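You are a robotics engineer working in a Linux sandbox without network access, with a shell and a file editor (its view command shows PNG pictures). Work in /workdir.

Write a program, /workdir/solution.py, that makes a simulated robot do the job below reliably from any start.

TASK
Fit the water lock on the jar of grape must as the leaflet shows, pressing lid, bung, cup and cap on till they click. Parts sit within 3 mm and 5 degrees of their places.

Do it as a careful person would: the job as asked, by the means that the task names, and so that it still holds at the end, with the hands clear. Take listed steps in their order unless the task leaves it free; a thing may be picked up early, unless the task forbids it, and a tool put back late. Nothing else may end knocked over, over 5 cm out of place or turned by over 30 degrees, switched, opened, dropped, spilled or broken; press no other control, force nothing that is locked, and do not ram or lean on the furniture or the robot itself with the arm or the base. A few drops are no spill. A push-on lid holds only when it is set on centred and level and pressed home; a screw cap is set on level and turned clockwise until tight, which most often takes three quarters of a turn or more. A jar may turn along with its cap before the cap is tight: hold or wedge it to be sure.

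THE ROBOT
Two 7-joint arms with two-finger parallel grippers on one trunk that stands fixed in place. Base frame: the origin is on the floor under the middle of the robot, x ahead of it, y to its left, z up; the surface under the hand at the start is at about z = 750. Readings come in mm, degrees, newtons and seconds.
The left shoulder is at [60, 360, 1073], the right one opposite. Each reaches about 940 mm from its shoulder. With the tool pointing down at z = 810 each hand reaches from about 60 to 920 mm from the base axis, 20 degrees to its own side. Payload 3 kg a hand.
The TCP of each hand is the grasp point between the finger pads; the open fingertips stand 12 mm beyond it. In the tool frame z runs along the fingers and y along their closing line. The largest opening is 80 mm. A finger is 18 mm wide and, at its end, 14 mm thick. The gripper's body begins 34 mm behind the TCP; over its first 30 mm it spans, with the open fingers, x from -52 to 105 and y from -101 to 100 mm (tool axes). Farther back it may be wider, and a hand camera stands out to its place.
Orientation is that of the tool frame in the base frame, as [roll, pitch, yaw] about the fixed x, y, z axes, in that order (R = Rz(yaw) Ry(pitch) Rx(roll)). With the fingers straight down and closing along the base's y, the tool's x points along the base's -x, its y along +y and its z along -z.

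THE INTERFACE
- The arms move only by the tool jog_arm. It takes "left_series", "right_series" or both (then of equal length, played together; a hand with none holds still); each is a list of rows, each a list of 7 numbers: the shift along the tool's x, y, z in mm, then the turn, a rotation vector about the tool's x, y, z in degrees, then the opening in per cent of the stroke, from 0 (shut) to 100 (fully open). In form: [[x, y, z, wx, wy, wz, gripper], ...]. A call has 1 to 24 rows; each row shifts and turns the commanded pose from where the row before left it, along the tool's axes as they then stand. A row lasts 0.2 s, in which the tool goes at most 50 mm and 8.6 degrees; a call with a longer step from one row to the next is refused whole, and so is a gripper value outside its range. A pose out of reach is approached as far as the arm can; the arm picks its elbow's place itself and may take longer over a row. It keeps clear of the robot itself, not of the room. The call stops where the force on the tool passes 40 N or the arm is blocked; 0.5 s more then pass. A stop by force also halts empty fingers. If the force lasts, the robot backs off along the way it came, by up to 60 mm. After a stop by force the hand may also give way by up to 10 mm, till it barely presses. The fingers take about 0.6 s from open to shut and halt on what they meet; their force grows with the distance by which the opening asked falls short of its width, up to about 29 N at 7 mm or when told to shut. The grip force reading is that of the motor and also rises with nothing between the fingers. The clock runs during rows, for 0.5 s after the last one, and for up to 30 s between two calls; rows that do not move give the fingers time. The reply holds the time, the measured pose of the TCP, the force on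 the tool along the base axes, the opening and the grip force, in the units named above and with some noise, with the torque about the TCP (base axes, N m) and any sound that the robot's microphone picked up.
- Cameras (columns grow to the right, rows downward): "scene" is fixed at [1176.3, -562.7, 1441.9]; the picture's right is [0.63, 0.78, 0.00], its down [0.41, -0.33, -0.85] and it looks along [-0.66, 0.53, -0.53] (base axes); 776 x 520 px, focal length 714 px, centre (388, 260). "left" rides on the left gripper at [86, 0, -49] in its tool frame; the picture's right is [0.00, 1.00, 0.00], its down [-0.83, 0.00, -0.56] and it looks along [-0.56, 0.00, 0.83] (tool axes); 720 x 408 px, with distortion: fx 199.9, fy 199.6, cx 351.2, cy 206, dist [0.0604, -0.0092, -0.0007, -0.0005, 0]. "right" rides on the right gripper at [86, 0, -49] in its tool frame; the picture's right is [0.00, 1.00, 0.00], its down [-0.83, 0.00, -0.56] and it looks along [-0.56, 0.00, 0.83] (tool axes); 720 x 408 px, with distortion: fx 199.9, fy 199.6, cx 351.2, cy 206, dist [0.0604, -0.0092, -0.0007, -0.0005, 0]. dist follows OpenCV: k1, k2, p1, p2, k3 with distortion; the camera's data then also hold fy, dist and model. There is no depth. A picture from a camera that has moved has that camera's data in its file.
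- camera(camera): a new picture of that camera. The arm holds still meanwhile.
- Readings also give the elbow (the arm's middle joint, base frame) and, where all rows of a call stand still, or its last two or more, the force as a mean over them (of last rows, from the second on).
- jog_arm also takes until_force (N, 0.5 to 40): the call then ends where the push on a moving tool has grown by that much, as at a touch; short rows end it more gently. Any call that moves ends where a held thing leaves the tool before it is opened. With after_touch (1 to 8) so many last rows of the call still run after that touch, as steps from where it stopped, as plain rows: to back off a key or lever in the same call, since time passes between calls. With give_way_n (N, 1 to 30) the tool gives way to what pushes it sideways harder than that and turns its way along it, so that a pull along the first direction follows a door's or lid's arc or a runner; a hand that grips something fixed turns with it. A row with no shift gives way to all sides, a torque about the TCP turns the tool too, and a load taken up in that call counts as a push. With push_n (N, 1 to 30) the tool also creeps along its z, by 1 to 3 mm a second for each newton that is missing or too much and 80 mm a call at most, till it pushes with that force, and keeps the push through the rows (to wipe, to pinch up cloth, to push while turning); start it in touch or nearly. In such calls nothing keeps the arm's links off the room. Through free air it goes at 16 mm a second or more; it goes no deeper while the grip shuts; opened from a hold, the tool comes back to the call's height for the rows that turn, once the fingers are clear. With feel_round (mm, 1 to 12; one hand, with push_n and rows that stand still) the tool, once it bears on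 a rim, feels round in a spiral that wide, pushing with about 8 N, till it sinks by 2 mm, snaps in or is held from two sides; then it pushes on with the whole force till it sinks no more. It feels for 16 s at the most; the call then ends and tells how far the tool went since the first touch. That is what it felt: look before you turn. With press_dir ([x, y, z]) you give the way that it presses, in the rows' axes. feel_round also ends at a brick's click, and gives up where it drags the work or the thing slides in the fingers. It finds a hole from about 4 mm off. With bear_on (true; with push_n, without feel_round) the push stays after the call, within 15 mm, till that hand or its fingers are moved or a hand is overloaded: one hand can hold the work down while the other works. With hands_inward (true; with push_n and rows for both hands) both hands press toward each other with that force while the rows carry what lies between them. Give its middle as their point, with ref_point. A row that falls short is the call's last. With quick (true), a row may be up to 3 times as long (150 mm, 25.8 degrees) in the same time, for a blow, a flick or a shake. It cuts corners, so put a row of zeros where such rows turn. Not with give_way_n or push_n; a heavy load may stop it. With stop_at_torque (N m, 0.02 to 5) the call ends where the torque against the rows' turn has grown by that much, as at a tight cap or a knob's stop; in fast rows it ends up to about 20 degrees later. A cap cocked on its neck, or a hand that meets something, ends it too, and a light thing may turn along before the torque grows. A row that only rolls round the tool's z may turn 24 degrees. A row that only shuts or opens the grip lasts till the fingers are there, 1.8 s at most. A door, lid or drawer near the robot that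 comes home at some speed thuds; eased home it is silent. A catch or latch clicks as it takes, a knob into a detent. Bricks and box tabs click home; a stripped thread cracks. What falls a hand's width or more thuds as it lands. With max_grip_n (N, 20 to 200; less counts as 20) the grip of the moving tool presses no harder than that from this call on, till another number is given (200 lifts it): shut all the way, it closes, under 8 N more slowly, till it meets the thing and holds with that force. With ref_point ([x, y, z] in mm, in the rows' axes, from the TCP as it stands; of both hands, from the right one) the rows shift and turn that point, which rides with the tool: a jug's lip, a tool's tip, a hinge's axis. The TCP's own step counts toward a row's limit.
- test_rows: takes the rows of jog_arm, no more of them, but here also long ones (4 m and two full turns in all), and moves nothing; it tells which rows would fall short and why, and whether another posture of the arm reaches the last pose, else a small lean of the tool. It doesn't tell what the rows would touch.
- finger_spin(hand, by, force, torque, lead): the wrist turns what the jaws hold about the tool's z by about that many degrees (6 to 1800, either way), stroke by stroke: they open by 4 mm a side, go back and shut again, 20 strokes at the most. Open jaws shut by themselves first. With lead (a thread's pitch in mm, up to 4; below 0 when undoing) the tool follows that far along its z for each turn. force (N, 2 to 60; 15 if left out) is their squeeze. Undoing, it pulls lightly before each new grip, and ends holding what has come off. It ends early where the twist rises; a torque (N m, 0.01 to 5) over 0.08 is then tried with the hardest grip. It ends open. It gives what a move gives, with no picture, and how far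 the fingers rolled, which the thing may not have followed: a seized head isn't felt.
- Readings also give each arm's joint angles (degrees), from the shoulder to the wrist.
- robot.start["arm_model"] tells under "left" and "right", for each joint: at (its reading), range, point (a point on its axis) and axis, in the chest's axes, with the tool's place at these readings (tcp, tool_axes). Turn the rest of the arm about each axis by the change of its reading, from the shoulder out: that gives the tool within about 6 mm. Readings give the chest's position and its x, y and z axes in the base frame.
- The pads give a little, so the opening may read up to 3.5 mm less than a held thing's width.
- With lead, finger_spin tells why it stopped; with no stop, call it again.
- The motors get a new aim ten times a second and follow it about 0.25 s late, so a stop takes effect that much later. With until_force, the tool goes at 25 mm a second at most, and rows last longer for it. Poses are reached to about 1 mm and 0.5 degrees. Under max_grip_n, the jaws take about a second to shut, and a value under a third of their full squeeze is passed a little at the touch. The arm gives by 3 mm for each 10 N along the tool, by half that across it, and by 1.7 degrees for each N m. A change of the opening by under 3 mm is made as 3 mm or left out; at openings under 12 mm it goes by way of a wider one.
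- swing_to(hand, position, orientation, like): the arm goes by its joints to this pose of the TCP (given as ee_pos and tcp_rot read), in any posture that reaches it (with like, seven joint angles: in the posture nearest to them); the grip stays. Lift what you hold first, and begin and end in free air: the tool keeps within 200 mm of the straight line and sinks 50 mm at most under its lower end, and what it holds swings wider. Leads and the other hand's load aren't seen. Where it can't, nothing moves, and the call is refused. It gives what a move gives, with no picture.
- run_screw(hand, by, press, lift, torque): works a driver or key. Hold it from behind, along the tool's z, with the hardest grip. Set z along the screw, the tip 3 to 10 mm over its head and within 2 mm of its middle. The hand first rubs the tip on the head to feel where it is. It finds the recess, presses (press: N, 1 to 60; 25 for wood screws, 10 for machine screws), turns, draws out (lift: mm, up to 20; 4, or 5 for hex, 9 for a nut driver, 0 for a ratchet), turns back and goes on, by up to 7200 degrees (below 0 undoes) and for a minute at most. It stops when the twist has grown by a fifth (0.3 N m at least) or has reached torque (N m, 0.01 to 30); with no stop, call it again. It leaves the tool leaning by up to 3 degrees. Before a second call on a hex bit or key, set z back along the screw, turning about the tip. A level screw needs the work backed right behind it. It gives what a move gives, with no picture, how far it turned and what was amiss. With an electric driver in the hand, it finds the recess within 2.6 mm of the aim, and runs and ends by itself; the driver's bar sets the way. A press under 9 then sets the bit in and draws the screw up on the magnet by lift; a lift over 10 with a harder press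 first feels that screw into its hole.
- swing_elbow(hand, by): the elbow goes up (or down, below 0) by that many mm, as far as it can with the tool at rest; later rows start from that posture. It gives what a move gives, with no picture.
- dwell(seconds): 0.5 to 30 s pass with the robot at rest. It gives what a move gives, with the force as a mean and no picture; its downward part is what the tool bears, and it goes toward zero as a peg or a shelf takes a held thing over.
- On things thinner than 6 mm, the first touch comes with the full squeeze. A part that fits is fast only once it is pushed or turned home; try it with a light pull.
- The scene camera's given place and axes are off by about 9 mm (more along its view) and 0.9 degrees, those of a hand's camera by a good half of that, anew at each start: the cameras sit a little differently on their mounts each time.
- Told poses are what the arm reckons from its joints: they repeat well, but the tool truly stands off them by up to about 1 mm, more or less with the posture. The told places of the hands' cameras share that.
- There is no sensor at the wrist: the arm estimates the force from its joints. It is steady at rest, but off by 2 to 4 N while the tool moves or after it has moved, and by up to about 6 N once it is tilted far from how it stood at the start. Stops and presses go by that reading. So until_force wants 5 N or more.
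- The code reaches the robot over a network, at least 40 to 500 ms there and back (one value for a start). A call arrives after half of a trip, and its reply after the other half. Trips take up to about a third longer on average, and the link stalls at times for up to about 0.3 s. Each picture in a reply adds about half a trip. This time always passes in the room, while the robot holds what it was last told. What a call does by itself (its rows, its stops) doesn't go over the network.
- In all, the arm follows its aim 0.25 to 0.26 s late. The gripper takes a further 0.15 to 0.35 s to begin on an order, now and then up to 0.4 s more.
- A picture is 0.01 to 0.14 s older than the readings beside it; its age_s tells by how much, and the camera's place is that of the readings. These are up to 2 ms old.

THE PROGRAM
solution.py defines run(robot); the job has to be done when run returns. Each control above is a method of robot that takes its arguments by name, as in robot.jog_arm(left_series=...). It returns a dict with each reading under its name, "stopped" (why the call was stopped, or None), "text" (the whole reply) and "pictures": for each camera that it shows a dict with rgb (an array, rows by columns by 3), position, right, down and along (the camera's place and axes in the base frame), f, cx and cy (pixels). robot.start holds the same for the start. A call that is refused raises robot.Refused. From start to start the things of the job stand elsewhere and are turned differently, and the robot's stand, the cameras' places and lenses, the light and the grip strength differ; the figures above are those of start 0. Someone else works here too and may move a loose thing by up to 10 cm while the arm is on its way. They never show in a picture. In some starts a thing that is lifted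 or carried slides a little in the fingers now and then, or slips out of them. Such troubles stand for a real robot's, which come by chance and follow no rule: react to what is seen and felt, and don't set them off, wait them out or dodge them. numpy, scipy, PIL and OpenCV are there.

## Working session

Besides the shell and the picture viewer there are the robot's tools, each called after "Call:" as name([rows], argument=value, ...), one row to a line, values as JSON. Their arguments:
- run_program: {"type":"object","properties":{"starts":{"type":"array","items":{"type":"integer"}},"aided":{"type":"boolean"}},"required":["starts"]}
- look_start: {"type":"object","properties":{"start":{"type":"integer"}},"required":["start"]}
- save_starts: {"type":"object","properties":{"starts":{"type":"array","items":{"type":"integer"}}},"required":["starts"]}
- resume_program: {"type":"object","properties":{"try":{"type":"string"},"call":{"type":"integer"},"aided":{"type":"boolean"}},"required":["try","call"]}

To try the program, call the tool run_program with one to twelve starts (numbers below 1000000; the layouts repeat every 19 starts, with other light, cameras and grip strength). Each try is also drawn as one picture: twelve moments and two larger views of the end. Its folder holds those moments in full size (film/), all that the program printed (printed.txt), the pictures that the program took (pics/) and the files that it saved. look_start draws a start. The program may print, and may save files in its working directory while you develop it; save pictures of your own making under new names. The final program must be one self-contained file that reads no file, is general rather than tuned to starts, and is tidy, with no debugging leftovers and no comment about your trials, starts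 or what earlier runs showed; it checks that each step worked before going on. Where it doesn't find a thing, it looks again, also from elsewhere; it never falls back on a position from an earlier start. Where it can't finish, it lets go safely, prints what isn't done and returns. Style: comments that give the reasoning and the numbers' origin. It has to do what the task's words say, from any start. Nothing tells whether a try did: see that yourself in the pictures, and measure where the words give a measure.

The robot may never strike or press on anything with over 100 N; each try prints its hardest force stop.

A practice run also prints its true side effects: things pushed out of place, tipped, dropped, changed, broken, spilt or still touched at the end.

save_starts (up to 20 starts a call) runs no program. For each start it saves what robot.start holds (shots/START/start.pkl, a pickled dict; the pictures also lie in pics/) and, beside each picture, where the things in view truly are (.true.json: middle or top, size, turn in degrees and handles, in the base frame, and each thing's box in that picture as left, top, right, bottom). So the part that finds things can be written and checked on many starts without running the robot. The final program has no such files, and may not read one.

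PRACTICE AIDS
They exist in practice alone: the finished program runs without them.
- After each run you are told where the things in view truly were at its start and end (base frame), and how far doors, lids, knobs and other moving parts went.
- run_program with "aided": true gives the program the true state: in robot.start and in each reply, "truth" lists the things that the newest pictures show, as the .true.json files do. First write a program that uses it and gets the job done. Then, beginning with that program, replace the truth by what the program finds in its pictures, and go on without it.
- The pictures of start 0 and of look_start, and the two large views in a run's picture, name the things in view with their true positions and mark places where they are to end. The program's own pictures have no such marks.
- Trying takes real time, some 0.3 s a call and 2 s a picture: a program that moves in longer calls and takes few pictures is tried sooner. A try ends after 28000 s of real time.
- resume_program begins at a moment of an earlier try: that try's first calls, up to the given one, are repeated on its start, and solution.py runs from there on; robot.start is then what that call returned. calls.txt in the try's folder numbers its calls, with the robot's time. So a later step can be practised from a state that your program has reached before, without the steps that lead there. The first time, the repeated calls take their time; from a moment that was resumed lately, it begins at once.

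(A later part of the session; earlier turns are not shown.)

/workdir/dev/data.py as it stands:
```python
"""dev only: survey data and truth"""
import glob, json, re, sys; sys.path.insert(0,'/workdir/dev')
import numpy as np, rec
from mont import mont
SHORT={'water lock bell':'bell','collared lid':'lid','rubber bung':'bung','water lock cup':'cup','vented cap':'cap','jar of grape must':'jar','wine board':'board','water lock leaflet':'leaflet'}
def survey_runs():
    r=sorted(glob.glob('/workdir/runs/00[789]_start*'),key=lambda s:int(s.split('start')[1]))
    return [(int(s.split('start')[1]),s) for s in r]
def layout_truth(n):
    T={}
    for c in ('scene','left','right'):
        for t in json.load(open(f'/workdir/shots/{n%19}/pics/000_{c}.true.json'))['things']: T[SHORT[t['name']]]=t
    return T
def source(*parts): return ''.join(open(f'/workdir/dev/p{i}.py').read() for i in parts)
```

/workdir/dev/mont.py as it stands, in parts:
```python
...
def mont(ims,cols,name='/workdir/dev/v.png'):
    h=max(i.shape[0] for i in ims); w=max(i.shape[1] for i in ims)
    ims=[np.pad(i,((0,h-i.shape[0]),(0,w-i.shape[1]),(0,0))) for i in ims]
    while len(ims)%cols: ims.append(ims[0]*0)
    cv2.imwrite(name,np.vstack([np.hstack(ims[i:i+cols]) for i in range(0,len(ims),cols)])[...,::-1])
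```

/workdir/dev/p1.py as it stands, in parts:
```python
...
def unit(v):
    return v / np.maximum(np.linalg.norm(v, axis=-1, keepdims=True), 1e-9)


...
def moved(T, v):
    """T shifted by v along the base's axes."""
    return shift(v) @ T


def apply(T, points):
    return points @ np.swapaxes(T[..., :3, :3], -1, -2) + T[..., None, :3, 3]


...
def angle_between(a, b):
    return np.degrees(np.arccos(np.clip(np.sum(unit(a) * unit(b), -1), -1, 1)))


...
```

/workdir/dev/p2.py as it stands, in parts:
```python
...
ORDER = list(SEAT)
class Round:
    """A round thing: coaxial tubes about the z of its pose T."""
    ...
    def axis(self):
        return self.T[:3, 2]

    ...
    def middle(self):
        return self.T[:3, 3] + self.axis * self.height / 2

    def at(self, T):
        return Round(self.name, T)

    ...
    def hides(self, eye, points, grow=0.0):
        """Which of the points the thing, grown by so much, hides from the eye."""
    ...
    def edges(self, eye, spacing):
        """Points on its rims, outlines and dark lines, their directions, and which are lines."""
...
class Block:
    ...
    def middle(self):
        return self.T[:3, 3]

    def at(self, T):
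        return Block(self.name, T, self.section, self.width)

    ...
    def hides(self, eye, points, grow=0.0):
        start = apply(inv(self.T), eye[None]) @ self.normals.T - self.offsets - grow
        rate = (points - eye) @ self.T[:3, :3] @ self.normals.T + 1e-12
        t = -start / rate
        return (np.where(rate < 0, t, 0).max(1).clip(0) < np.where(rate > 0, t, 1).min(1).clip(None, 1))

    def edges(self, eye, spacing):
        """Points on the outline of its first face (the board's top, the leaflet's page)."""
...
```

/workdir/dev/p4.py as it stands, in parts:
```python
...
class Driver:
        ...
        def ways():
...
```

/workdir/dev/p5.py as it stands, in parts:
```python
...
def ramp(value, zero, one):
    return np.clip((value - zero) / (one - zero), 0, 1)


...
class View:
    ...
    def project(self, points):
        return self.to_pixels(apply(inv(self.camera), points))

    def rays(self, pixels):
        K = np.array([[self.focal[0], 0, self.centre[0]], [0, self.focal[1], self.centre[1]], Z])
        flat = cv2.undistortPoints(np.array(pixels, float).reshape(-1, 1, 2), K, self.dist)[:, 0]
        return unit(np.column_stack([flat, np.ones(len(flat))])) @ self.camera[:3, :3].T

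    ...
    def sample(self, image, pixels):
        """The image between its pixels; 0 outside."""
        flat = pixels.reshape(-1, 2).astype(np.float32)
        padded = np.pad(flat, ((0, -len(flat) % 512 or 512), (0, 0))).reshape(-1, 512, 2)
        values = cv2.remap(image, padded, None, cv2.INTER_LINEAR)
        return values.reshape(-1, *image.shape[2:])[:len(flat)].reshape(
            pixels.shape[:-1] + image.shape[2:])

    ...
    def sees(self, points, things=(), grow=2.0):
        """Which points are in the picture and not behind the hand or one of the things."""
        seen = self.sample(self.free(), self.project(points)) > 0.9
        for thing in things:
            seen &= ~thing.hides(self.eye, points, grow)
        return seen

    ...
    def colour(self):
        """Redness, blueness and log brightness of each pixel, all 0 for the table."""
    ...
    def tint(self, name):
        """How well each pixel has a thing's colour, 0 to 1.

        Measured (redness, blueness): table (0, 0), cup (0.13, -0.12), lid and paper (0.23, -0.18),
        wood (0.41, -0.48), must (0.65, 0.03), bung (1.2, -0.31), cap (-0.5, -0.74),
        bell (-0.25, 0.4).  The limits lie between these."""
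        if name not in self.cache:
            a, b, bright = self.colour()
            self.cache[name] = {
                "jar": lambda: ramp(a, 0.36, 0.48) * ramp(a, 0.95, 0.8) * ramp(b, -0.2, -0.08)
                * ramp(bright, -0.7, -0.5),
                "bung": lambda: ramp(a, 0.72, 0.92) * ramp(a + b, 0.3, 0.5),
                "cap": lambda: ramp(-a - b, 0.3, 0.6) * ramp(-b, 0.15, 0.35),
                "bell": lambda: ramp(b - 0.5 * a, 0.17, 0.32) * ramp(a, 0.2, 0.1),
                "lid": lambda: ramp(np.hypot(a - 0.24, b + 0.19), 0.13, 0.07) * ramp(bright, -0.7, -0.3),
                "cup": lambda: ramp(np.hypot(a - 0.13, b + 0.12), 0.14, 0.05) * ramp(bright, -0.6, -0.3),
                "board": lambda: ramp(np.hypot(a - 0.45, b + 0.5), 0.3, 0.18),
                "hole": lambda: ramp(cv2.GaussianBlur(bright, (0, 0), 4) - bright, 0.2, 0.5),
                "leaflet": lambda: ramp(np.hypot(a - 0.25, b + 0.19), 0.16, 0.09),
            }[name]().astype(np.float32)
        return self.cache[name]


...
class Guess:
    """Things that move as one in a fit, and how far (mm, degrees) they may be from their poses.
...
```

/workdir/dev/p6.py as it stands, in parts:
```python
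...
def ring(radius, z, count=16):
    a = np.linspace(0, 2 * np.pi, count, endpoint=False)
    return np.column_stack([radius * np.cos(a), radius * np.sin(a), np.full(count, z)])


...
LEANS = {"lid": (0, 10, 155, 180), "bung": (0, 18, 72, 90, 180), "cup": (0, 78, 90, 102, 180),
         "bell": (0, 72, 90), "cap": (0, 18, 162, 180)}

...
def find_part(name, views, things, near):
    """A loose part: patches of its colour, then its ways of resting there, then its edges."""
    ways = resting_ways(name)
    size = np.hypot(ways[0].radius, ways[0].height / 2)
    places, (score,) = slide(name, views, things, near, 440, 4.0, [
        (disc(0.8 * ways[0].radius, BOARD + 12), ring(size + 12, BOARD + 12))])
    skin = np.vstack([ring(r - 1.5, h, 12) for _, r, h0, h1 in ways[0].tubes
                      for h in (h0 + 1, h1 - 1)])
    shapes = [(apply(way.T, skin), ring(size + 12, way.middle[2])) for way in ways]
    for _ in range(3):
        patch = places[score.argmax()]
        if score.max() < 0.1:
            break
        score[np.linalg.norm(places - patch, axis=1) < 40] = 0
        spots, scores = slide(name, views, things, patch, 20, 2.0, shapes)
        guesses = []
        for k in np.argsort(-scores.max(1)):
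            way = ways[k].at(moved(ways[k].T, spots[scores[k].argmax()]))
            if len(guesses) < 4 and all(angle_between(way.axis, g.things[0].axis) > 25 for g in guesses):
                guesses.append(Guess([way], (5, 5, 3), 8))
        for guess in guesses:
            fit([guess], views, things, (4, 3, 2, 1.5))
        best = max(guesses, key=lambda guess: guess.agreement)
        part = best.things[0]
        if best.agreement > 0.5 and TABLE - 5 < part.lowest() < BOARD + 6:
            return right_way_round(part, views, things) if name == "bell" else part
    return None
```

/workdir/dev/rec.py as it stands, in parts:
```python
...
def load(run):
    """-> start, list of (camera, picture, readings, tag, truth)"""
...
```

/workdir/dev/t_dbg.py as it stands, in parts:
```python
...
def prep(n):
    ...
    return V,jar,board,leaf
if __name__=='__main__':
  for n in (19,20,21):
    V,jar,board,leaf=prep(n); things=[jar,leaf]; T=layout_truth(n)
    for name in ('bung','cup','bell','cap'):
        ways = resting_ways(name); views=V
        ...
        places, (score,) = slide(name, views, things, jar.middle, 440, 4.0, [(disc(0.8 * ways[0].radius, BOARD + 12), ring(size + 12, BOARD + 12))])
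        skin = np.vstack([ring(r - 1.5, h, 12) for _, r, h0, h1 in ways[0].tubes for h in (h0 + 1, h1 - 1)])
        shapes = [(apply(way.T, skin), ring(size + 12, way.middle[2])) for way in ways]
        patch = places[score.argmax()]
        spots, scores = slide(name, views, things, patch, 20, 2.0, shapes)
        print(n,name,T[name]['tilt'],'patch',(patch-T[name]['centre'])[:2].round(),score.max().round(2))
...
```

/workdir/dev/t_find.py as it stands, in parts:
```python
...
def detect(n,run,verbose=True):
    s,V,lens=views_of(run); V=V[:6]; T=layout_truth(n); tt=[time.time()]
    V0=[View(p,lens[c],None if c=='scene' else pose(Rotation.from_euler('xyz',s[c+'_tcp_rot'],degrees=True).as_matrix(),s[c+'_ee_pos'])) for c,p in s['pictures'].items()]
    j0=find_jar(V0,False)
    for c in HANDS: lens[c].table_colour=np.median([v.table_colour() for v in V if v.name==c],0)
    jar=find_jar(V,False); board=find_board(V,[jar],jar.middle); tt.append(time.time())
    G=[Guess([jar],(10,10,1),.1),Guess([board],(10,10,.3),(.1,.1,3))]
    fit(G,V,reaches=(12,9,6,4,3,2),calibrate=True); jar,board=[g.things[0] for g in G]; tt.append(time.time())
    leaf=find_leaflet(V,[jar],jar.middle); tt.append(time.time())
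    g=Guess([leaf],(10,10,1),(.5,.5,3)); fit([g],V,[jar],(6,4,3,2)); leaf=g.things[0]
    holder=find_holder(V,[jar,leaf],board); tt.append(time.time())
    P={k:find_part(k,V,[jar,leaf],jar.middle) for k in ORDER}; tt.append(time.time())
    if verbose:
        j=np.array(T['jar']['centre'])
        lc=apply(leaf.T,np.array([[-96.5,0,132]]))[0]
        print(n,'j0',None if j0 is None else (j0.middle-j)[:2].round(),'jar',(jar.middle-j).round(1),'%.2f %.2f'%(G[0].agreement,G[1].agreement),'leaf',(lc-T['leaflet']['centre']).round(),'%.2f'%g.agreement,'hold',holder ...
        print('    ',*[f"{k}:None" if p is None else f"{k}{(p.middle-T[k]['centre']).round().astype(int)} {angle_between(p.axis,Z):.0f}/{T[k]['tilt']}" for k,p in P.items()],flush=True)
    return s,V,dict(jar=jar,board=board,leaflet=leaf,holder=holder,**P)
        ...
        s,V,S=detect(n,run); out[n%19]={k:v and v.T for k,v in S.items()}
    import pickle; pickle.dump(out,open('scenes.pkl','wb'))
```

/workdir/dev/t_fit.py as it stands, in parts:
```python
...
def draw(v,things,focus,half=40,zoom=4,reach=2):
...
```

```bash
cd /workdir/dev; python - <<'E'
s=open('p6.py').read()
s=s.replace('''    skin = np.vstack([ring(r - 1.5, h, 12) for _, r, h0, h1 in ways[0].tubes
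                      for h in (h0 + 1, h1 - 1)])
    shapes = [(apply(way.T, skin), ring(size + 12, way.middle[2])) for way in ways]
''','''    body = np.vstack([ring(0.75 * r, h, 10) for _, r, h0, h1 in ways[0].tubes
                      for h in np.arange(h0 + 1.5, h1, 3)])
    shapes = [(apply(way.T, body), ring(size + 12, way.middle[2])) for way in ways]
''')
s=s.replace('''"cap": (0, 18, 162, 180)}''','''"cap": (0, 18)}''')
open('p6.py','w').write(s)
s=open('t_dbg.py').read()
s=s.replace("skin = np.vstack([ring(r - 1.5, h, 12) for _, r, h0, h1 in ways[0].tubes for h in (h0 + 1, h1 - 1)])","skin = np.vstack([ring(0.75*r, h, 10) for _, r, h0, h1 in ways[0].tubes for h in np.arange(h0+1.5,h1,3)])")
open('t_dbg.py','w').write(s)
s=open('t_find.py').read()
s=s.replace("(lc-T['leaflet']['centre']).round()","(lc-T['leaflet']['centre']).round() if 'leaflet' in T else lc.round()")
open('t_find.py','w').write(s)
E
python t_find.py
```

```text
19 j0 [  0. -15.] jar [ 0.  -0.3  0.5] 0.94 0.86 leaf [ 0. 10.  3.] 0.67 hold [-60. 126.] [0.4 0.2 0.2 0.2 4.9]
     lid[ 1 -1  0] 10/9 bung[ 1 -1 -1] 1/0 cup:None bell[ 1 -1 -2] 1/0 cap[ 0  1 -1] 20/20
20 j0 [ 5. -5.] jar [-0.1  0.3  1.1] 0.92 0.94 leaf [-2.  0.  2.] 0.90 hold [-60. 126.] [0.4 0.3 0.2 0.2 4.4]
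     lid[0 0 0] 1/0 bung[0 0 0] 2/0 cup:None bell[ 1  0 -1] 1/0 cap[1 0 0] 3/0
21 j0 [ 0. -5.] jar [-0.6 -1.2  0.7] 0.94 0.85 leaf [-3. -1.  1.] 0.84 hold [-60. 126.] [0.3 0.2 0.2 0.2 3.2]
     lid[ 0 -2  0] 1/0 bung[-1 -2  0] 0/0 cup[-2  0 -1] 89/90 bell[ 0 -2  0] 89/90 cap[ 0 -1 -1] 2/0
22 j0 [-5. 10.] jar [-0.9  0.1  1.2] 0.91 0.87 leaf [-5.  2.  2.] 0.86 hold [-58. 126.] [0.3 0.2 0.2 0.2 2.8]
     lid[-3  0  0] 1/0 bung[1 0 0] 6/0 cup[1 1 0] 89/90 bell[-3 -2 -1] 1/0 cap[ 1 -1  0] 1/0
23 j0 [  5. -10.] jar [ 0.8 -0.3  1.1] 0.91 0.96 leaf [ 1. -2.  0.] 0.81 hold [-60. 124.] [0.4 0.4 0.2 0.2 4.7]
     lid[ 2 -1  0] 1/0 bung[1 1 0] 3/0 cup:None bell[2 1 1] 85/90 cap[1 1 0] 2/0
24 j0 [5. 0.] jar [-0.5 -0.2  0.9] 0.91 0.83 leaf [-3. -0.  1.] 0.83 hold [-60. 126.] [0.3 0.2 0.2 0.2 3.5]
     lid[-1 -1  0] 0/0 bung[-1  0 -1] 2/0 cup[0 0 0] 89/90 bell[-1  0 -2] 3/0 cap[0 0 0] 4/0
25 j0 [0. 0.] jar [ 0.2 -0.7  0.8] 0.93 0.82 leaf [-2. -1.  2.] 0.87 hold [-60. 126.] [0.4 0.5 0.2 0.2 3.2]
     lid[ 0 -1  0] 9/9 bung[ 0 -3 -2] 12/0 cup[1 0 0] 90/90 bell[ 1 -1 -1] 3/0 cap[ 0 -1 -1] 19/17
26 j0 [-5. -5.] jar [-0.7 -0.3  0.8] 0.88 0.95 leaf [914. 250. 882.] 0.83 hold [  60. -126.] [0.4 0.2 0.2 0.2 4.9]
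     lid[-1  1  0] 1/0 bung[-1 -1  0] 3/0 cup:None bell[-2 -1  1] 90/90 cap[-1 -1  0] 3/0
27 j0 [ 0. -5.] jar [0.1 0.2 0.9] 0.93 0.90 leaf [-1. -0.  2.] 0.82 hold [-60. 126.] [0.5 0.2 0.6 0.2 6.5]
     lid[1 0 0] 1/0 bung[ 0  1 -1] 4/0 cup:None bell[ 1  0 -1] 2/0 cap[ 0  0 -1] 2/0
28 j0 [ 5. -5.] jar [ 0.2 -0.3  1.2] 0.90 0.86 leaf [931. 270. 889.] 0.66 hold [  60. -126.] [0.3 0.4 0.2 0.3 6.4]
     lid[0 1 0] 0/0 bung[ 1 -1  0] 1/0 cup:None bell[-1  0  0] 2/0 cap[ 1 -1  1] 16/16
29 j0 [ 0. -5.] jar [-0.8 -0.   0.7] 0.94 0.92 leaf [-3. -0.  2.] 0.81 hold [-60. 126.] [0.4 0.5 0.5 0.3 4. ]
     lid[-1 -1  0] 0/0 bung[-1 -1 -1] 1/0 cup[-1  1  0] 78/78 bell[0 0 1] 95/90 cap[ 0  0 -1] 2/0
30 j0 [ 0. -5.] jar [-0.7 -0.1  1.3] 0.86 0.88 leaf [1029.  223.  881.] 0.80 hold [  60. -126.] [0.3 0.4 0.4 0.4 4.9]
     lid[-1  0  0] 0/0 bung[-1  0 -1] 0/0 cup:None bell[-1  0 -2] 2/0 cap[-1 -1  0] 3/0
31 j0 [ 0. 10.] jar [ 0.4 -0.1  0.9] 0.94 0.86 leaf [-2.  1.  0.] 0.70 hold [-60. 126.] [0.3 0.2 0.2 0.2 5. ]
     lid[0 0 0] 1/0 bung[ 0 -1  0] 2/0 cup:None bell[ 1  0 -1] 3/0 cap[ 1 -1  0] 2/0
32 j0 [  0. -10.] jar [-0.5  0.5  0.5] 0.86 0.89 leaf [925. 225. 882.] 0.82 hold [  60. -126.] [0.3 0.2 0.2 0.3 5.2]
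     lid[-1  2  0] 0/0 bung[0 0 1] 73/72 cup:None bell[-1  0 -1] 1/0 cap[ 0  0 -1] 2/0
33 j0 [ 0. 10.] jar [-0.8  0.3  0.6] 0.94 0.89 leaf [-5.  0.  2.] 0.88 hold [-58. 126.] [0.3 0.2 0.2 0.2 3.5]
     lid[-3  1 -1] 9/9 bung[-2  0 -1] 1/0 cup[1 3 0] 89/89 bell[ 1  0 -2] 0/0 cap[-1 -1 -1] 4/0
34 j0 [0. 0.] jar [-0.7 -0.5  0.6] 0.92 0.92 leaf [-3. -2.  1.] 0.82 hold [-60. 124.] [0.4 0.5 0.2 0.2 3.6]
     lid[ 0 -1  0] 1/0 bung[ 0 -1  0] 1/0 cup[-2  2 -1] 90/90 bell[-1  0 -2] 1/0 cap[-1  0 -1] 3/0
35 j0 [0. 0.] jar [-0.8  0.5  0.7] 0.93 0.90 leaf [-2.  0.  2.] 0.87 hold [-60. 126.] [0.4 0.6 0.5 0.2 3.3]
     lid[-1  0  0] 0/0 bung[-1  0 -1] 3/0 cup[0 1 0] 79/79 bell[-1  1  1] 89/90 cap[0 1 0] 18/18
36 j0 [-5. 15.] jar [-0.2 -0.8  0.9] 0.89 0.89 leaf [944. 197. 881.] 0.81 hold [  60. -124.] [0.4 0.2 0.2 0.3 2.9]
     lid[-1  0  0] 1/0 bung[-1 -2  1] 72/72 cup[ 1 -2  0] 89/90 bell[ 0 -1 -1] 2/0 cap[ 0 -2  0] 13/14
37 j0 [ 5. -5.] jar [-0.5 -0.6  0.9] 0.90 0.87 leaf [928. 253. 883.] 0.76 hold [  62. -124.] [0.3 0.4 0.2 0.2 3.7]
     lid[-2  0  0] 0/0 bung[-3  0 -2] 13/0 cup[2 1 0] 90/90 bell[ 1 -2 -2] 1/0 cap[-2 -2  0] 2/0
```

```bash
cd /workdir/dev; sed -i "s/for n in (19,20,21):/for n in (19,20,23,28):/; s/for name in ('bung','cup','bell','cap'):/for name in ('cup',):/" t_dbg.py; cat >> t_dbg.py <<'E'
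        g=max(guesses,key=lambda g:g.agreement); ims+=[draw(v,[g.things[0],jar],g.things[0],half=33,zoom=3.5) for v in V]
  mont(ims,6)
E
sed -i "s/^if __name__=='__main__':/if __name__=='__main__':\n  ims=[]/" t_dbg.py; python t_dbg.py
```

```text
19 cup 90 patch [-13.  17.] 0.82
    0.68 [-11.  15.  -1.] 78.0 -> [-17.  21.  -1.] 88.0 0.48 513.0 757.0
    0.66 [-13.  13.  12.] 180.0 -> [-13.  13.  10.] 171.0 0.24 428.0 745.0
    0.66 [-9.  9. 12.] 0.0 -> [-8.  7. 10.] 5.0 0.15 449.0 749.0
    0.65 [-11.  13.  -0.] 102.0 -> [-9. 14. -4.] 98.0 0.30 449.0 748.0
20 cup 90 patch [-15.  -3.] 0.79
    0.64 [-13.  -9.  12.] 0.0 -> [-14. -10.   8.] 5.0 0.21 445.0 747.0
    0.62 [-11.  -9.  12.] 180.0 -> [-11.  -7.  11.] 176.0 0.23 395.0 748.0
    0.56 [-21. -13.   4.] 102.0 -> [-21. -15.   3.] 102.0 0.24 475.0 753.0
    0.56 [-5. -3.  4.] 102.0 -> [-2. -2.  3.] 101.0 0.22 481.0 753.0
23 cup 90 patch [-10.  15.] 0.73
    0.56 [-10.  11.  12.] 0.0 -> [-14.  13.  12.] 9.0 0.19 424.0 750.0
    0.54 [-8.  7. 12.] 180.0 -> [-8.  7. 12.] 176.0 0.17 365.0 749.0
    0.48 [-16.  15.  -0.] 102.0 -> [-18.  15.  -2.] 97.0 0.19 430.0 752.0
    0.47 [-2.  1.  3.] 78.0 -> [-3.  1. -1.] 75.0 0.17 451.0 754.0
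28 cup 90 patch [  1. -17.] 0.78
    0.63 [ -1. -11.  12.] 0.0 -> [ -2. -12.   9.] 3.0 0.19 433.0 747.0
    0.60 [ -1. -11.  12.] 180.0 -> [ -2. -12.  10.] 179.0 0.26 365.0 748.0
    0.54 [ 1. -3.  3.] 78.0 -> [ 2. -5.  3.] 71.0 0.23 470.0 757.0
    0.54 [ -1. -15.   4.] 102.0 -> [ -2. -12.   1.] 103.0 0.29 416.0 751.0
```

View /workdir/dev/v.png

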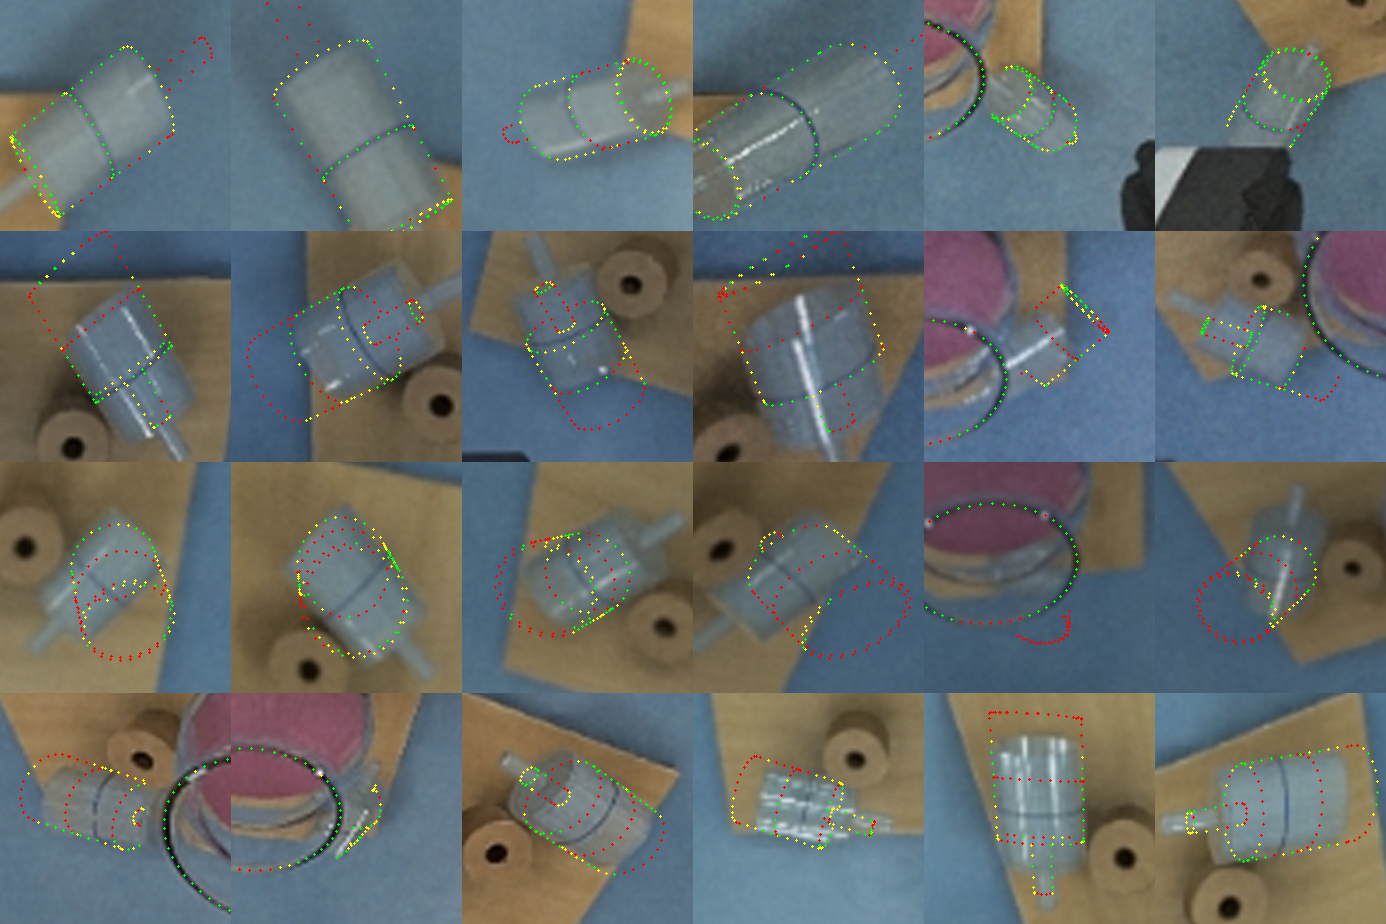

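```bash
cd /workdir/dev; python - <<'E'
s=open('p6.py').read()
s=s.replace('''    body = np.vstack([ring(0.75 * r, h, 10) for _, r, h0, h1 in ways[0].tubes
                      for h in np.arange(h0 + 1.5, h1, 3)])
    shapes = [(apply(way.T, body), ring(size + 12, way.middle[2])) for way in ways]
''','''    # Points spread evenly through the part: the best pose is the one that fills most of the patch.
    body = np.vstack([ring(0.8 * r, h, 1 + int(r * r / 20)) for _, r, h0, h1 in ways[0].tubes
                      for h in np.arange(h0 + 1.5, h1, 3)])
    shapes = [(apply(way.T, body), ring(size + 12, way.middle[2])) for way in ways]
''').replace("patch, 20, 2.0, shapes","patch, 26, 2.0, shapes")
open('p6.py','w').write(s)
E
python t_find.py | grep -v j0
```

```text
     lid[ 1 -1  0] 10/9 bung[ 1 -1 -1] 1/0 cup[-1  0  0] 90/90 bell[ 1 -1 -2] 1/0 cap[ 0  1 -1] 20/20
     lid[0 0 0] 1/0 bung[0 0 0] 2/0 cup[0 0 0] 90/90 bell[ 1  0 -1] 1/0 cap[1 0 0] 3/0
     lid[ 0 -2  1] 1/0 bung[-1 -2  0] 0/0 cup[-1  0 -1] 91/90 bell[ 0 -2  0] 89/90 cap[ 0 -1 -1] 4/0
     lid[-3  0  0] 1/0 bung[1 0 0] 6/0 cup[1 1 0] 90/90 bell[-3 -2 -1] 1/0 cap[ 0 -1  0] 3/0
     lid[ 2 -1  0] 1/0 bung[ 2  1 -1] 6/0 cup:None bell[2 1 0] 87/90 cap[1 1 0] 1/0
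     lid[-1 -1  0] 0/0 bung[ 0  0 -1] 7/0 cup[0 0 0] 90/90 bell[-1  0 -2] 3/0 cap[0 0 0] 4/0
     lid[ 0 -1  0] 9/9 bung[ 1 -3 -2] 11/0 cup[1 0 1] 90/90 bell[ 1 -1 -1] 3/0 cap[ 0 -1 -1] 19/17
     lid[-1  1  0] 1/0 bung[-1 -1  0] 3/0 cup[ 1 -1  0] 91/90 bell[-2 -1  1] 90/90 cap[ 0 -1  0] 4/0
     lid[1 0 0] 1/0 bung[ 0  1 -1] 4/0 cup[-1  1  0] 92/90 bell[ 1  0 -1] 2/0 cap[ 0  0 -1] 4/0
     lid[-1  1  0] 0/0 bung[ 1 -1  0] 1/0 cup[1 0 0] 92/90 bell[-1  0  0] 2/0 cap[ 1 -1  1] 16/16
     lid[-1 -1  0] 0/0 bung[ 0 -1 -1] 3/0 cup[-1  1  0] 78/78 bell[0 0 1] 95/90 cap[0 0 0] 3/0
     lid[-1  2  4] 10/0 bung[-1  0 -1] 2/0 cup:None bell[-1  0 -1] 2/0 cap[-1 -1  0] 1/0
     lid[0 0 0] 1/0 bung[ 1 -1 -1] 5/0 cup[0 1 0] 90/90 bell[ 1  0 -1] 3/0 cap[1 0 0] 2/0
     lid[-1  2  0] 0/0 bung[0 0 0] 73/72 cup[0 0 0] 92/90 bell[-1  0 -1] 1/0 cap[0 0 0] 4/0
     lid[-3  1  0] 10/9 bung[-2  0 -1] 1/0 cup[1 3 0] 89/89 bell[ 1  0 -2] 0/0 cap[-1 -1 -1] 4/0
     lid[ 0 -1  0] 1/0 bung[ 0 -1  0] 1/0 cup[-2  2  0] 90/90 bell[-1  0 -2] 1/0 cap[-1  0  0] 4/0
     lid[-1  0  0] 0/0 bung[ 0  0 -1] 4/0 cup[0 1 1] 80/79 bell[-1  1  1] 89/90 cap[0 1 0] 19/18
     lid[-1  0  1] 3/0 bung[-1 -2  1] 73/72 cup[ 1 -2  0] 90/90 bell[ 0 -1 -1] 2/0 cap[ 0 -2  0] 14/14
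     lid[-2  0  0] 0/0 bung[-3 -2  0] 1/0 cup[2 1 0] 90/90 bell[ 1 -2 -2] 1/0 cap[-2 -2  0] 2/0
```

```bash
cd /workdir/dev; sed -i "s/for n in (19,20,23,28):/for n in (23,30):/; s/for name in ('cup',):/for name in ('cup','lid'):/; s/ring(0.75\*r, h, 10)/ring(0.8*r,h,1+int(r*r\/20))/; s/patch, 20, 2.0/patch, 26, 2.0/" t_dbg.py; python t_dbg.py
```

```text
23 cup 90 patch [-10.  15.] 0.73
    0.53 [-14.  11.  12.] 180.0 -> [-15.  13.   6.] 177.0 0.26 363.0 744.0
    0.48 [-2.  1.  0.] 90.0 -> [-0. -1.  0.] 91.0 0.46 469.0 758.0
    0.48 [-20.  19.   0.] 90.0 -> [-21.  16.  -0.] 88.0 0.38 466.0 757.0
    0.46 [-22.  17.   3.] 78.0 -> [-21.  16.  -0.] 88.0 0.38 461.0 757.0
23 lid 0 patch [ 8. -3.] 0.81
    0.87 [ 2. -1.  4.] 10.0 -> [ 2. -1. -0.] 1.0 0.81 398.0 757.0
    0.84 [ 2.  3. -1.] 155.0 -> [ 3.  1. -9.] 169.0 0.71 392.0 745.0
    0.81 [ 4.  3. -1.] 155.0 -> [ 1.  0. -9.] 167.0 0.65 399.0 745.0
    0.79 [-0.  3. -1.] 155.0 -> [ 3.  0. -9.] 170.0 0.67 399.0 745.0
30 cup 90 patch [13.  1.] 0.76
    0.62 [11.  5. 16.] 180.0 -> [13.  7. 18.] 172.0 0.21 361.0 754.0
    0.58 [ 1. -3.  0.] 90.0 -> [-0. -1. -0.] 90.0 0.46 438.0 758.0
    0.58 [23. 11.  0.] 90.0 -> [24. 12. -0.] 93.0 0.42 453.0 756.0
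    0.55 [-1.  3.  4.] 102.0 -> [-0. -1. -0.] 90.0 0.47 444.0 758.0
30 lid 0 patch [-4.  5.] 0.82
    0.87 [-2.  1.  8.] 10.0 -> [-1.  2.  4.] 10.0 0.77 414.0 754.0
    0.85 [-4. -5. -8.] 180.0 -> [ -1.  -1. -10.] 170.0 0.72 426.0 744.0
```

View /workdir/dev/v.png

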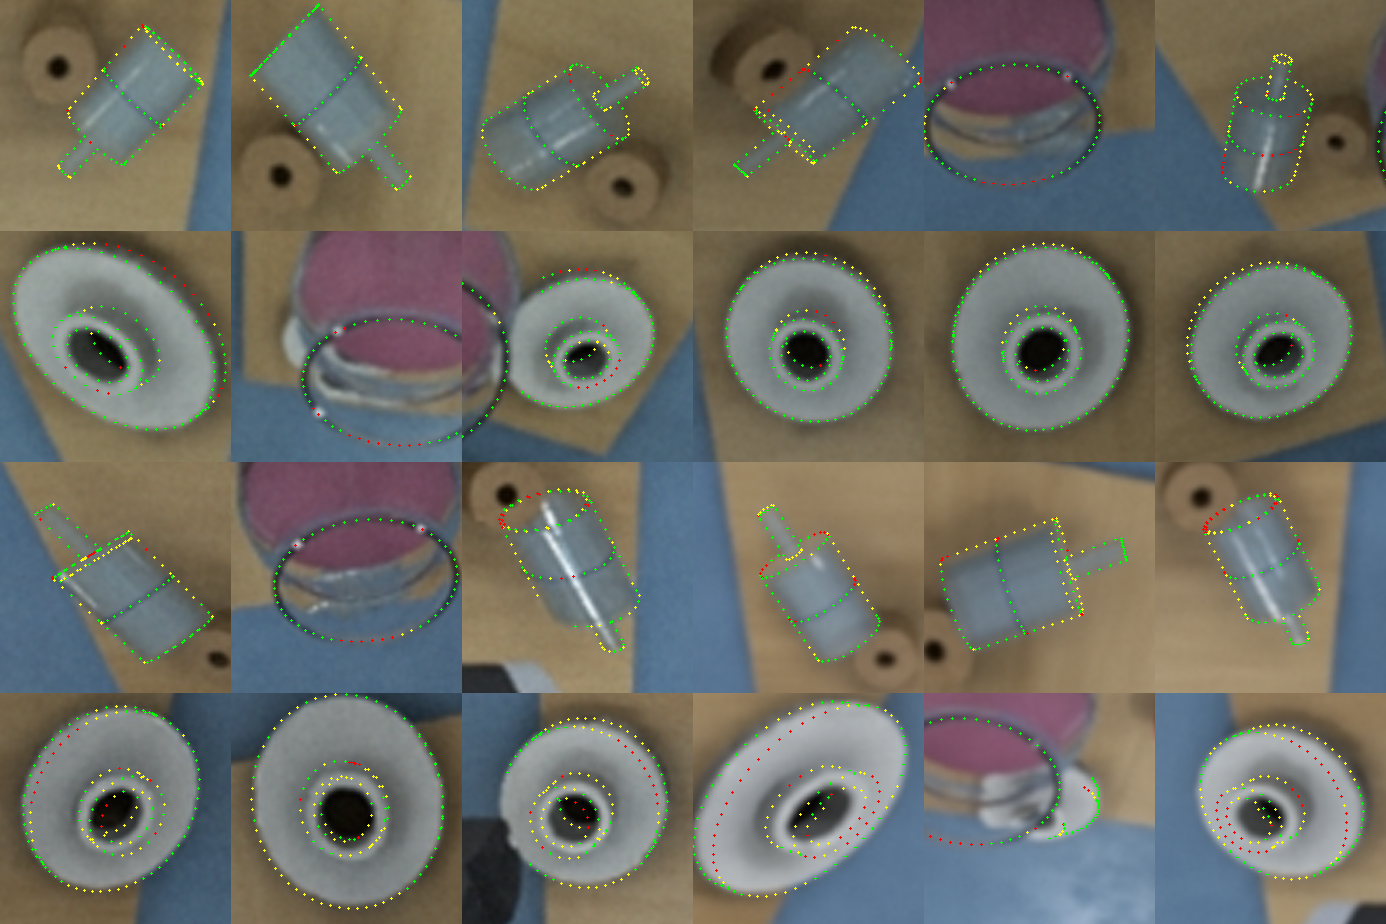

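```bash
cd /workdir/dev; cat > t_col2.py <<'E'
from t_dbg import *
S=pickle.load(open('scenes.pkl','rb')); R={}
for n,run in survey_runs():
    V,jar,board,leaf=prep(n); sc=S[n%19]
    for name in ('cup','lid'):
        if sc[name] is None: continue
        p=Round(name,sc[name])
        for v in V:
            P,al,dark=p.edges(v.eye,3); k=v.sees(P,[jar,leaf])&~p.hides(v.eye,P,-.2)&~dark; P=P[k]; al=al[k]
            if not len(P): continue
            u=v.project(P); t=unit(v.project(P+.3*al)-u); nn=t[:,::-1]*[1,-1]
            a,b=(p.hides(v.eye,v.eye+3000*v.rays(u+s*nn)) for s in (1,-1)); inw=a.astype(int)-b
            u,nn,inw=u[inw!=0],nn[inw!=0],inw[inw!=0]
            C=np.stack(v.colour(),-1).astype(np.float32)
            i=v.sample(C,u+2.5*nn*inw[:,None]); o=v.sample(C,u-2.5*nn*inw[:,None])
            for x,y in zip(i,o): R.setdefault((name,'wood' if y[1]<-.3 else 'table'),[]).append([*x,*y])
for k,r in R.items():
    r=np.array(r); print(k,len(r)); [print('   ',lab,np.percentile(r[:,i],[3,15,50,85,97]).round(2)) for i,lab in enumerate(['in a','in b','in L','out a','out b','out L'])]
E
python t_col2.py
```

```text
('cup', 'wood') 5000
    in a [0.15 0.18 0.22 0.27 0.34]
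    in b [-0.35 -0.27 -0.2  -0.16 -0.13]
    in L [-0.2  -0.13 -0.02  0.1   0.23]
    out a [0.35 0.38 0.41 0.42 0.43]
    out b [-0.51 -0.5  -0.47 -0.43 -0.37]
    out L [-0.41 -0.22 -0.09 -0.    0.06]
('cup', 'table') 5778
    in a [0.04 0.07 0.11 0.15 0.22]
    in b [-0.2  -0.13 -0.09 -0.06 -0.04]
    in L [-0.19 -0.13 -0.01  0.1   0.23]
    out a [-0.02 -0.01  0.02  0.06  0.24]
    out b [-0.21 -0.04 -0.01  0.    0.01]
    out L [-0.32 -0.22 -0.1   0.    0.12]
('lid', 'table') 5408
    in a [0.2  0.21 0.22 0.24 0.24]
    in b [-0.21 -0.19 -0.18 -0.17 -0.16]
    in L [-0.56  0.22  0.36  0.42  0.48]
    out a [-0.01  0.    0.03  0.14  0.27]
    out b [-0.26 -0.14 -0.02  0.    0.01]
    out L [-1.84 -0.63 -0.22 -0.    0.13]
('lid', 'wood') 7497
    in a [0.22 0.23 0.24 0.25 0.28]
    in b [-0.25 -0.22 -0.2  -0.18 -0.17]
    in L [-0.37 -0.    0.29  0.38  0.44]
    out a [0.32 0.36 0.4  0.42 0.43]
    out b [-0.51 -0.48 -0.45 -0.4  -0.34]
    out L [-1.94 -0.57 -0.27 -0.13  0.02]
```

```bash
cd /workdir/dev; python - <<'E'
s=open('p5.py').read()
s=s.replace('''"lid": lambda: ramp(np.hypot(a - 0.24, b + 0.19), 0.13, 0.07) * ramp(bright, -0.7, -0.3),
                "cup": lambda: ramp(np.hypot(a - 0.13, b + 0.12), 0.14, 0.05) * ramp(bright, -0.6, -0.3),''',
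'''"lid": lambda: ramp(np.hypot(a - 0.24, b + 0.2), 0.15, 0.08) * ramp(bright, -1.3, -0.9),
                "cup": lambda: ramp(a - b, 0.06, 0.17) * ramp(a - b, 0.76, 0.54)
                * ramp(np.abs(a + b), 0.18, 0.09) * ramp(bright, -0.7, -0.4),''')
s=s.replace('''table (0, 0), cup (0.13, -0.12), lid and paper (0.23, -0.18),
        wood (0.41, -0.48), must (0.65, 0.03), bung (1.2, -0.31), cap (-0.5, -0.74),
        bell (-0.25, 0.4).  The limits lie between these."""''','''table (0, 0), lid and paper (0.23, -0.18), wood (0.41, -0.48),
        must (0.65, 0.03), bung (1.2, -0.31), cap (-0.5, -0.74), bell (-0.25, 0.4), the clear cup
        (0.11, -0.09) over the table and (0.22, -0.2) over wood.  The limits lie between these."""''')
open('p5.py','w').write(s)
s=open('p6.py').read()
old=s[s.index("        guesses = []\n"):s.index("        for guess in guesses:\n")]
new='''        guesses = []
        for k in np.argsort(-scores.max(1)):
            way = ways[k].at(moved(ways[k].T, spots[scores[k].argmax()]))
            # The best few that differ in their lean or point well apart.
            if len(guesses) < 8 and not any(abs(way.axis[2] - g.things[0].axis[2]) < 1e-6 and
                                            angle_between(way.axis, g.things[0].axis) < 60
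                                            for g in guesses):
                guesses.append(Guess([way], (5, 5, 3), 8))
'''
s=s.replace(old,new)
open('p6.py','w').write(s)
E
cat > t_margin.py <<'E'
from t_dbg import *
import t_col
LOG=[]
_fit=t_col.fit
def spy(g,*a,**k):
    _fit(g,*a,**k); LOG.append(g[0])
for n,run in survey_runs():
    V,jar,board,leaf=prep(n); T=layout_truth(n); t_col.fit=spy; out=[]
    for name in ORDER:
        LOG.clear(); p=find_part(name,V,[jar,leaf],jar.middle)
        good=lambda q: np.linalg.norm(q.middle-T[name]['centre'])<4.5 and abs(angle_between(q.axis,Z)-T[name]['tilt'])<8
        r=[g.agreement for g in LOG if good(g.things[0])]; w=[g.agreement for g in LOG if not good(g.things[0])]
        out.append(f"{name} {max(r+[0]):.2f}/{max(w+[0]):.2f}{'' if p and good(p) else ' BAD'}")
    t_col.fit=_fit; print(n,*out,flush=True)
E
python t_margin.py
```

```text
19 lid 0.88/0.80 bung 0.95/0.90 cup 0.69/0.58 bell 0.79/0.34 cap 0.96/0.00
20 lid 0.84/0.73 bung 0.95/0.80 cup 0.69/0.54 bell 0.95/0.53 cap 1.00/0.00
21 lid 0.86/0.79 bung 0.97/0.69 cup 0.68/0.54 bell 0.91/0.32 cap 1.00/0.00
22 lid 0.86/0.74 bung 0.97/0.63 cup 0.68/0.56 bell 0.84/0.40 cap 0.99/0.00
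23 lid 0.83/0.72 bung 0.94/0.65 cup 0.70/0.57 bell 0.86/0.45 cap 0.97/0.00
24 lid 0.81/0.74 bung 0.96/0.64 cup 0.66/0.51 bell 0.75/0.35 cap 1.00/0.00
25 lid 0.73/0.69 bung 0.95/0.93 cup 0.64/0.49 bell 0.83/0.40 cap 0.94/0.00
26 lid 0.84/0.73 bung 0.95/0.54 cup 0.67/0.50 bell 0.86/0.29 cap 0.98/0.00
27 lid 0.83/0.78 bung 0.94/0.67 cup 0.71/0.53 bell 0.87/0.44 cap 0.95/0.00
28 lid 0.84/0.74 bung 0.96/0.67 cup 0.71/0.58 bell 0.94/0.44 cap 1.00/0.00
29 lid 0.85/0.76 bung 0.95/0.64 cup 0.75/0.58 bell 0.87/0.50 cap 0.99/0.00
30 lid 0.83/0.74 bung 0.95/0.92 cup 0.62/0.48 bell 0.84/0.30 cap 0.99/0.00
31 lid 0.84/0.73 bung 0.95/0.78 cup 0.77/0.60 bell 0.88/0.38 cap 0.99/0.00
32 lid 0.84/0.75 bung 0.85/0.57 cup 0.68/0.56 bell 0.93/0.40 cap 0.99/0.00
33 lid 0.88/0.79 bung 0.99/0.68 cup 0.70/0.55 bell 0.93/0.29 cap 0.99/0.00
34 lid 0.86/0.74 bung 0.96/0.80 cup 0.63/0.50 bell 0.93/0.34 cap 1.00/0.00
35 lid 0.82/0.75 bung 0.96/0.73 cup 0.67/0.53 bell 0.87/0.39 cap 0.97/0.00
36 lid 0.86/0.76 bung 0.91/0.60 cup 0.76/0.63 bell 0.90/0.39 cap 0.98/0.00
37 lid 0.87/0.76 bung 0.92/0.91 cup 0.56/0.43 bell 0.92/0.34 cap 1.00/0.00
```

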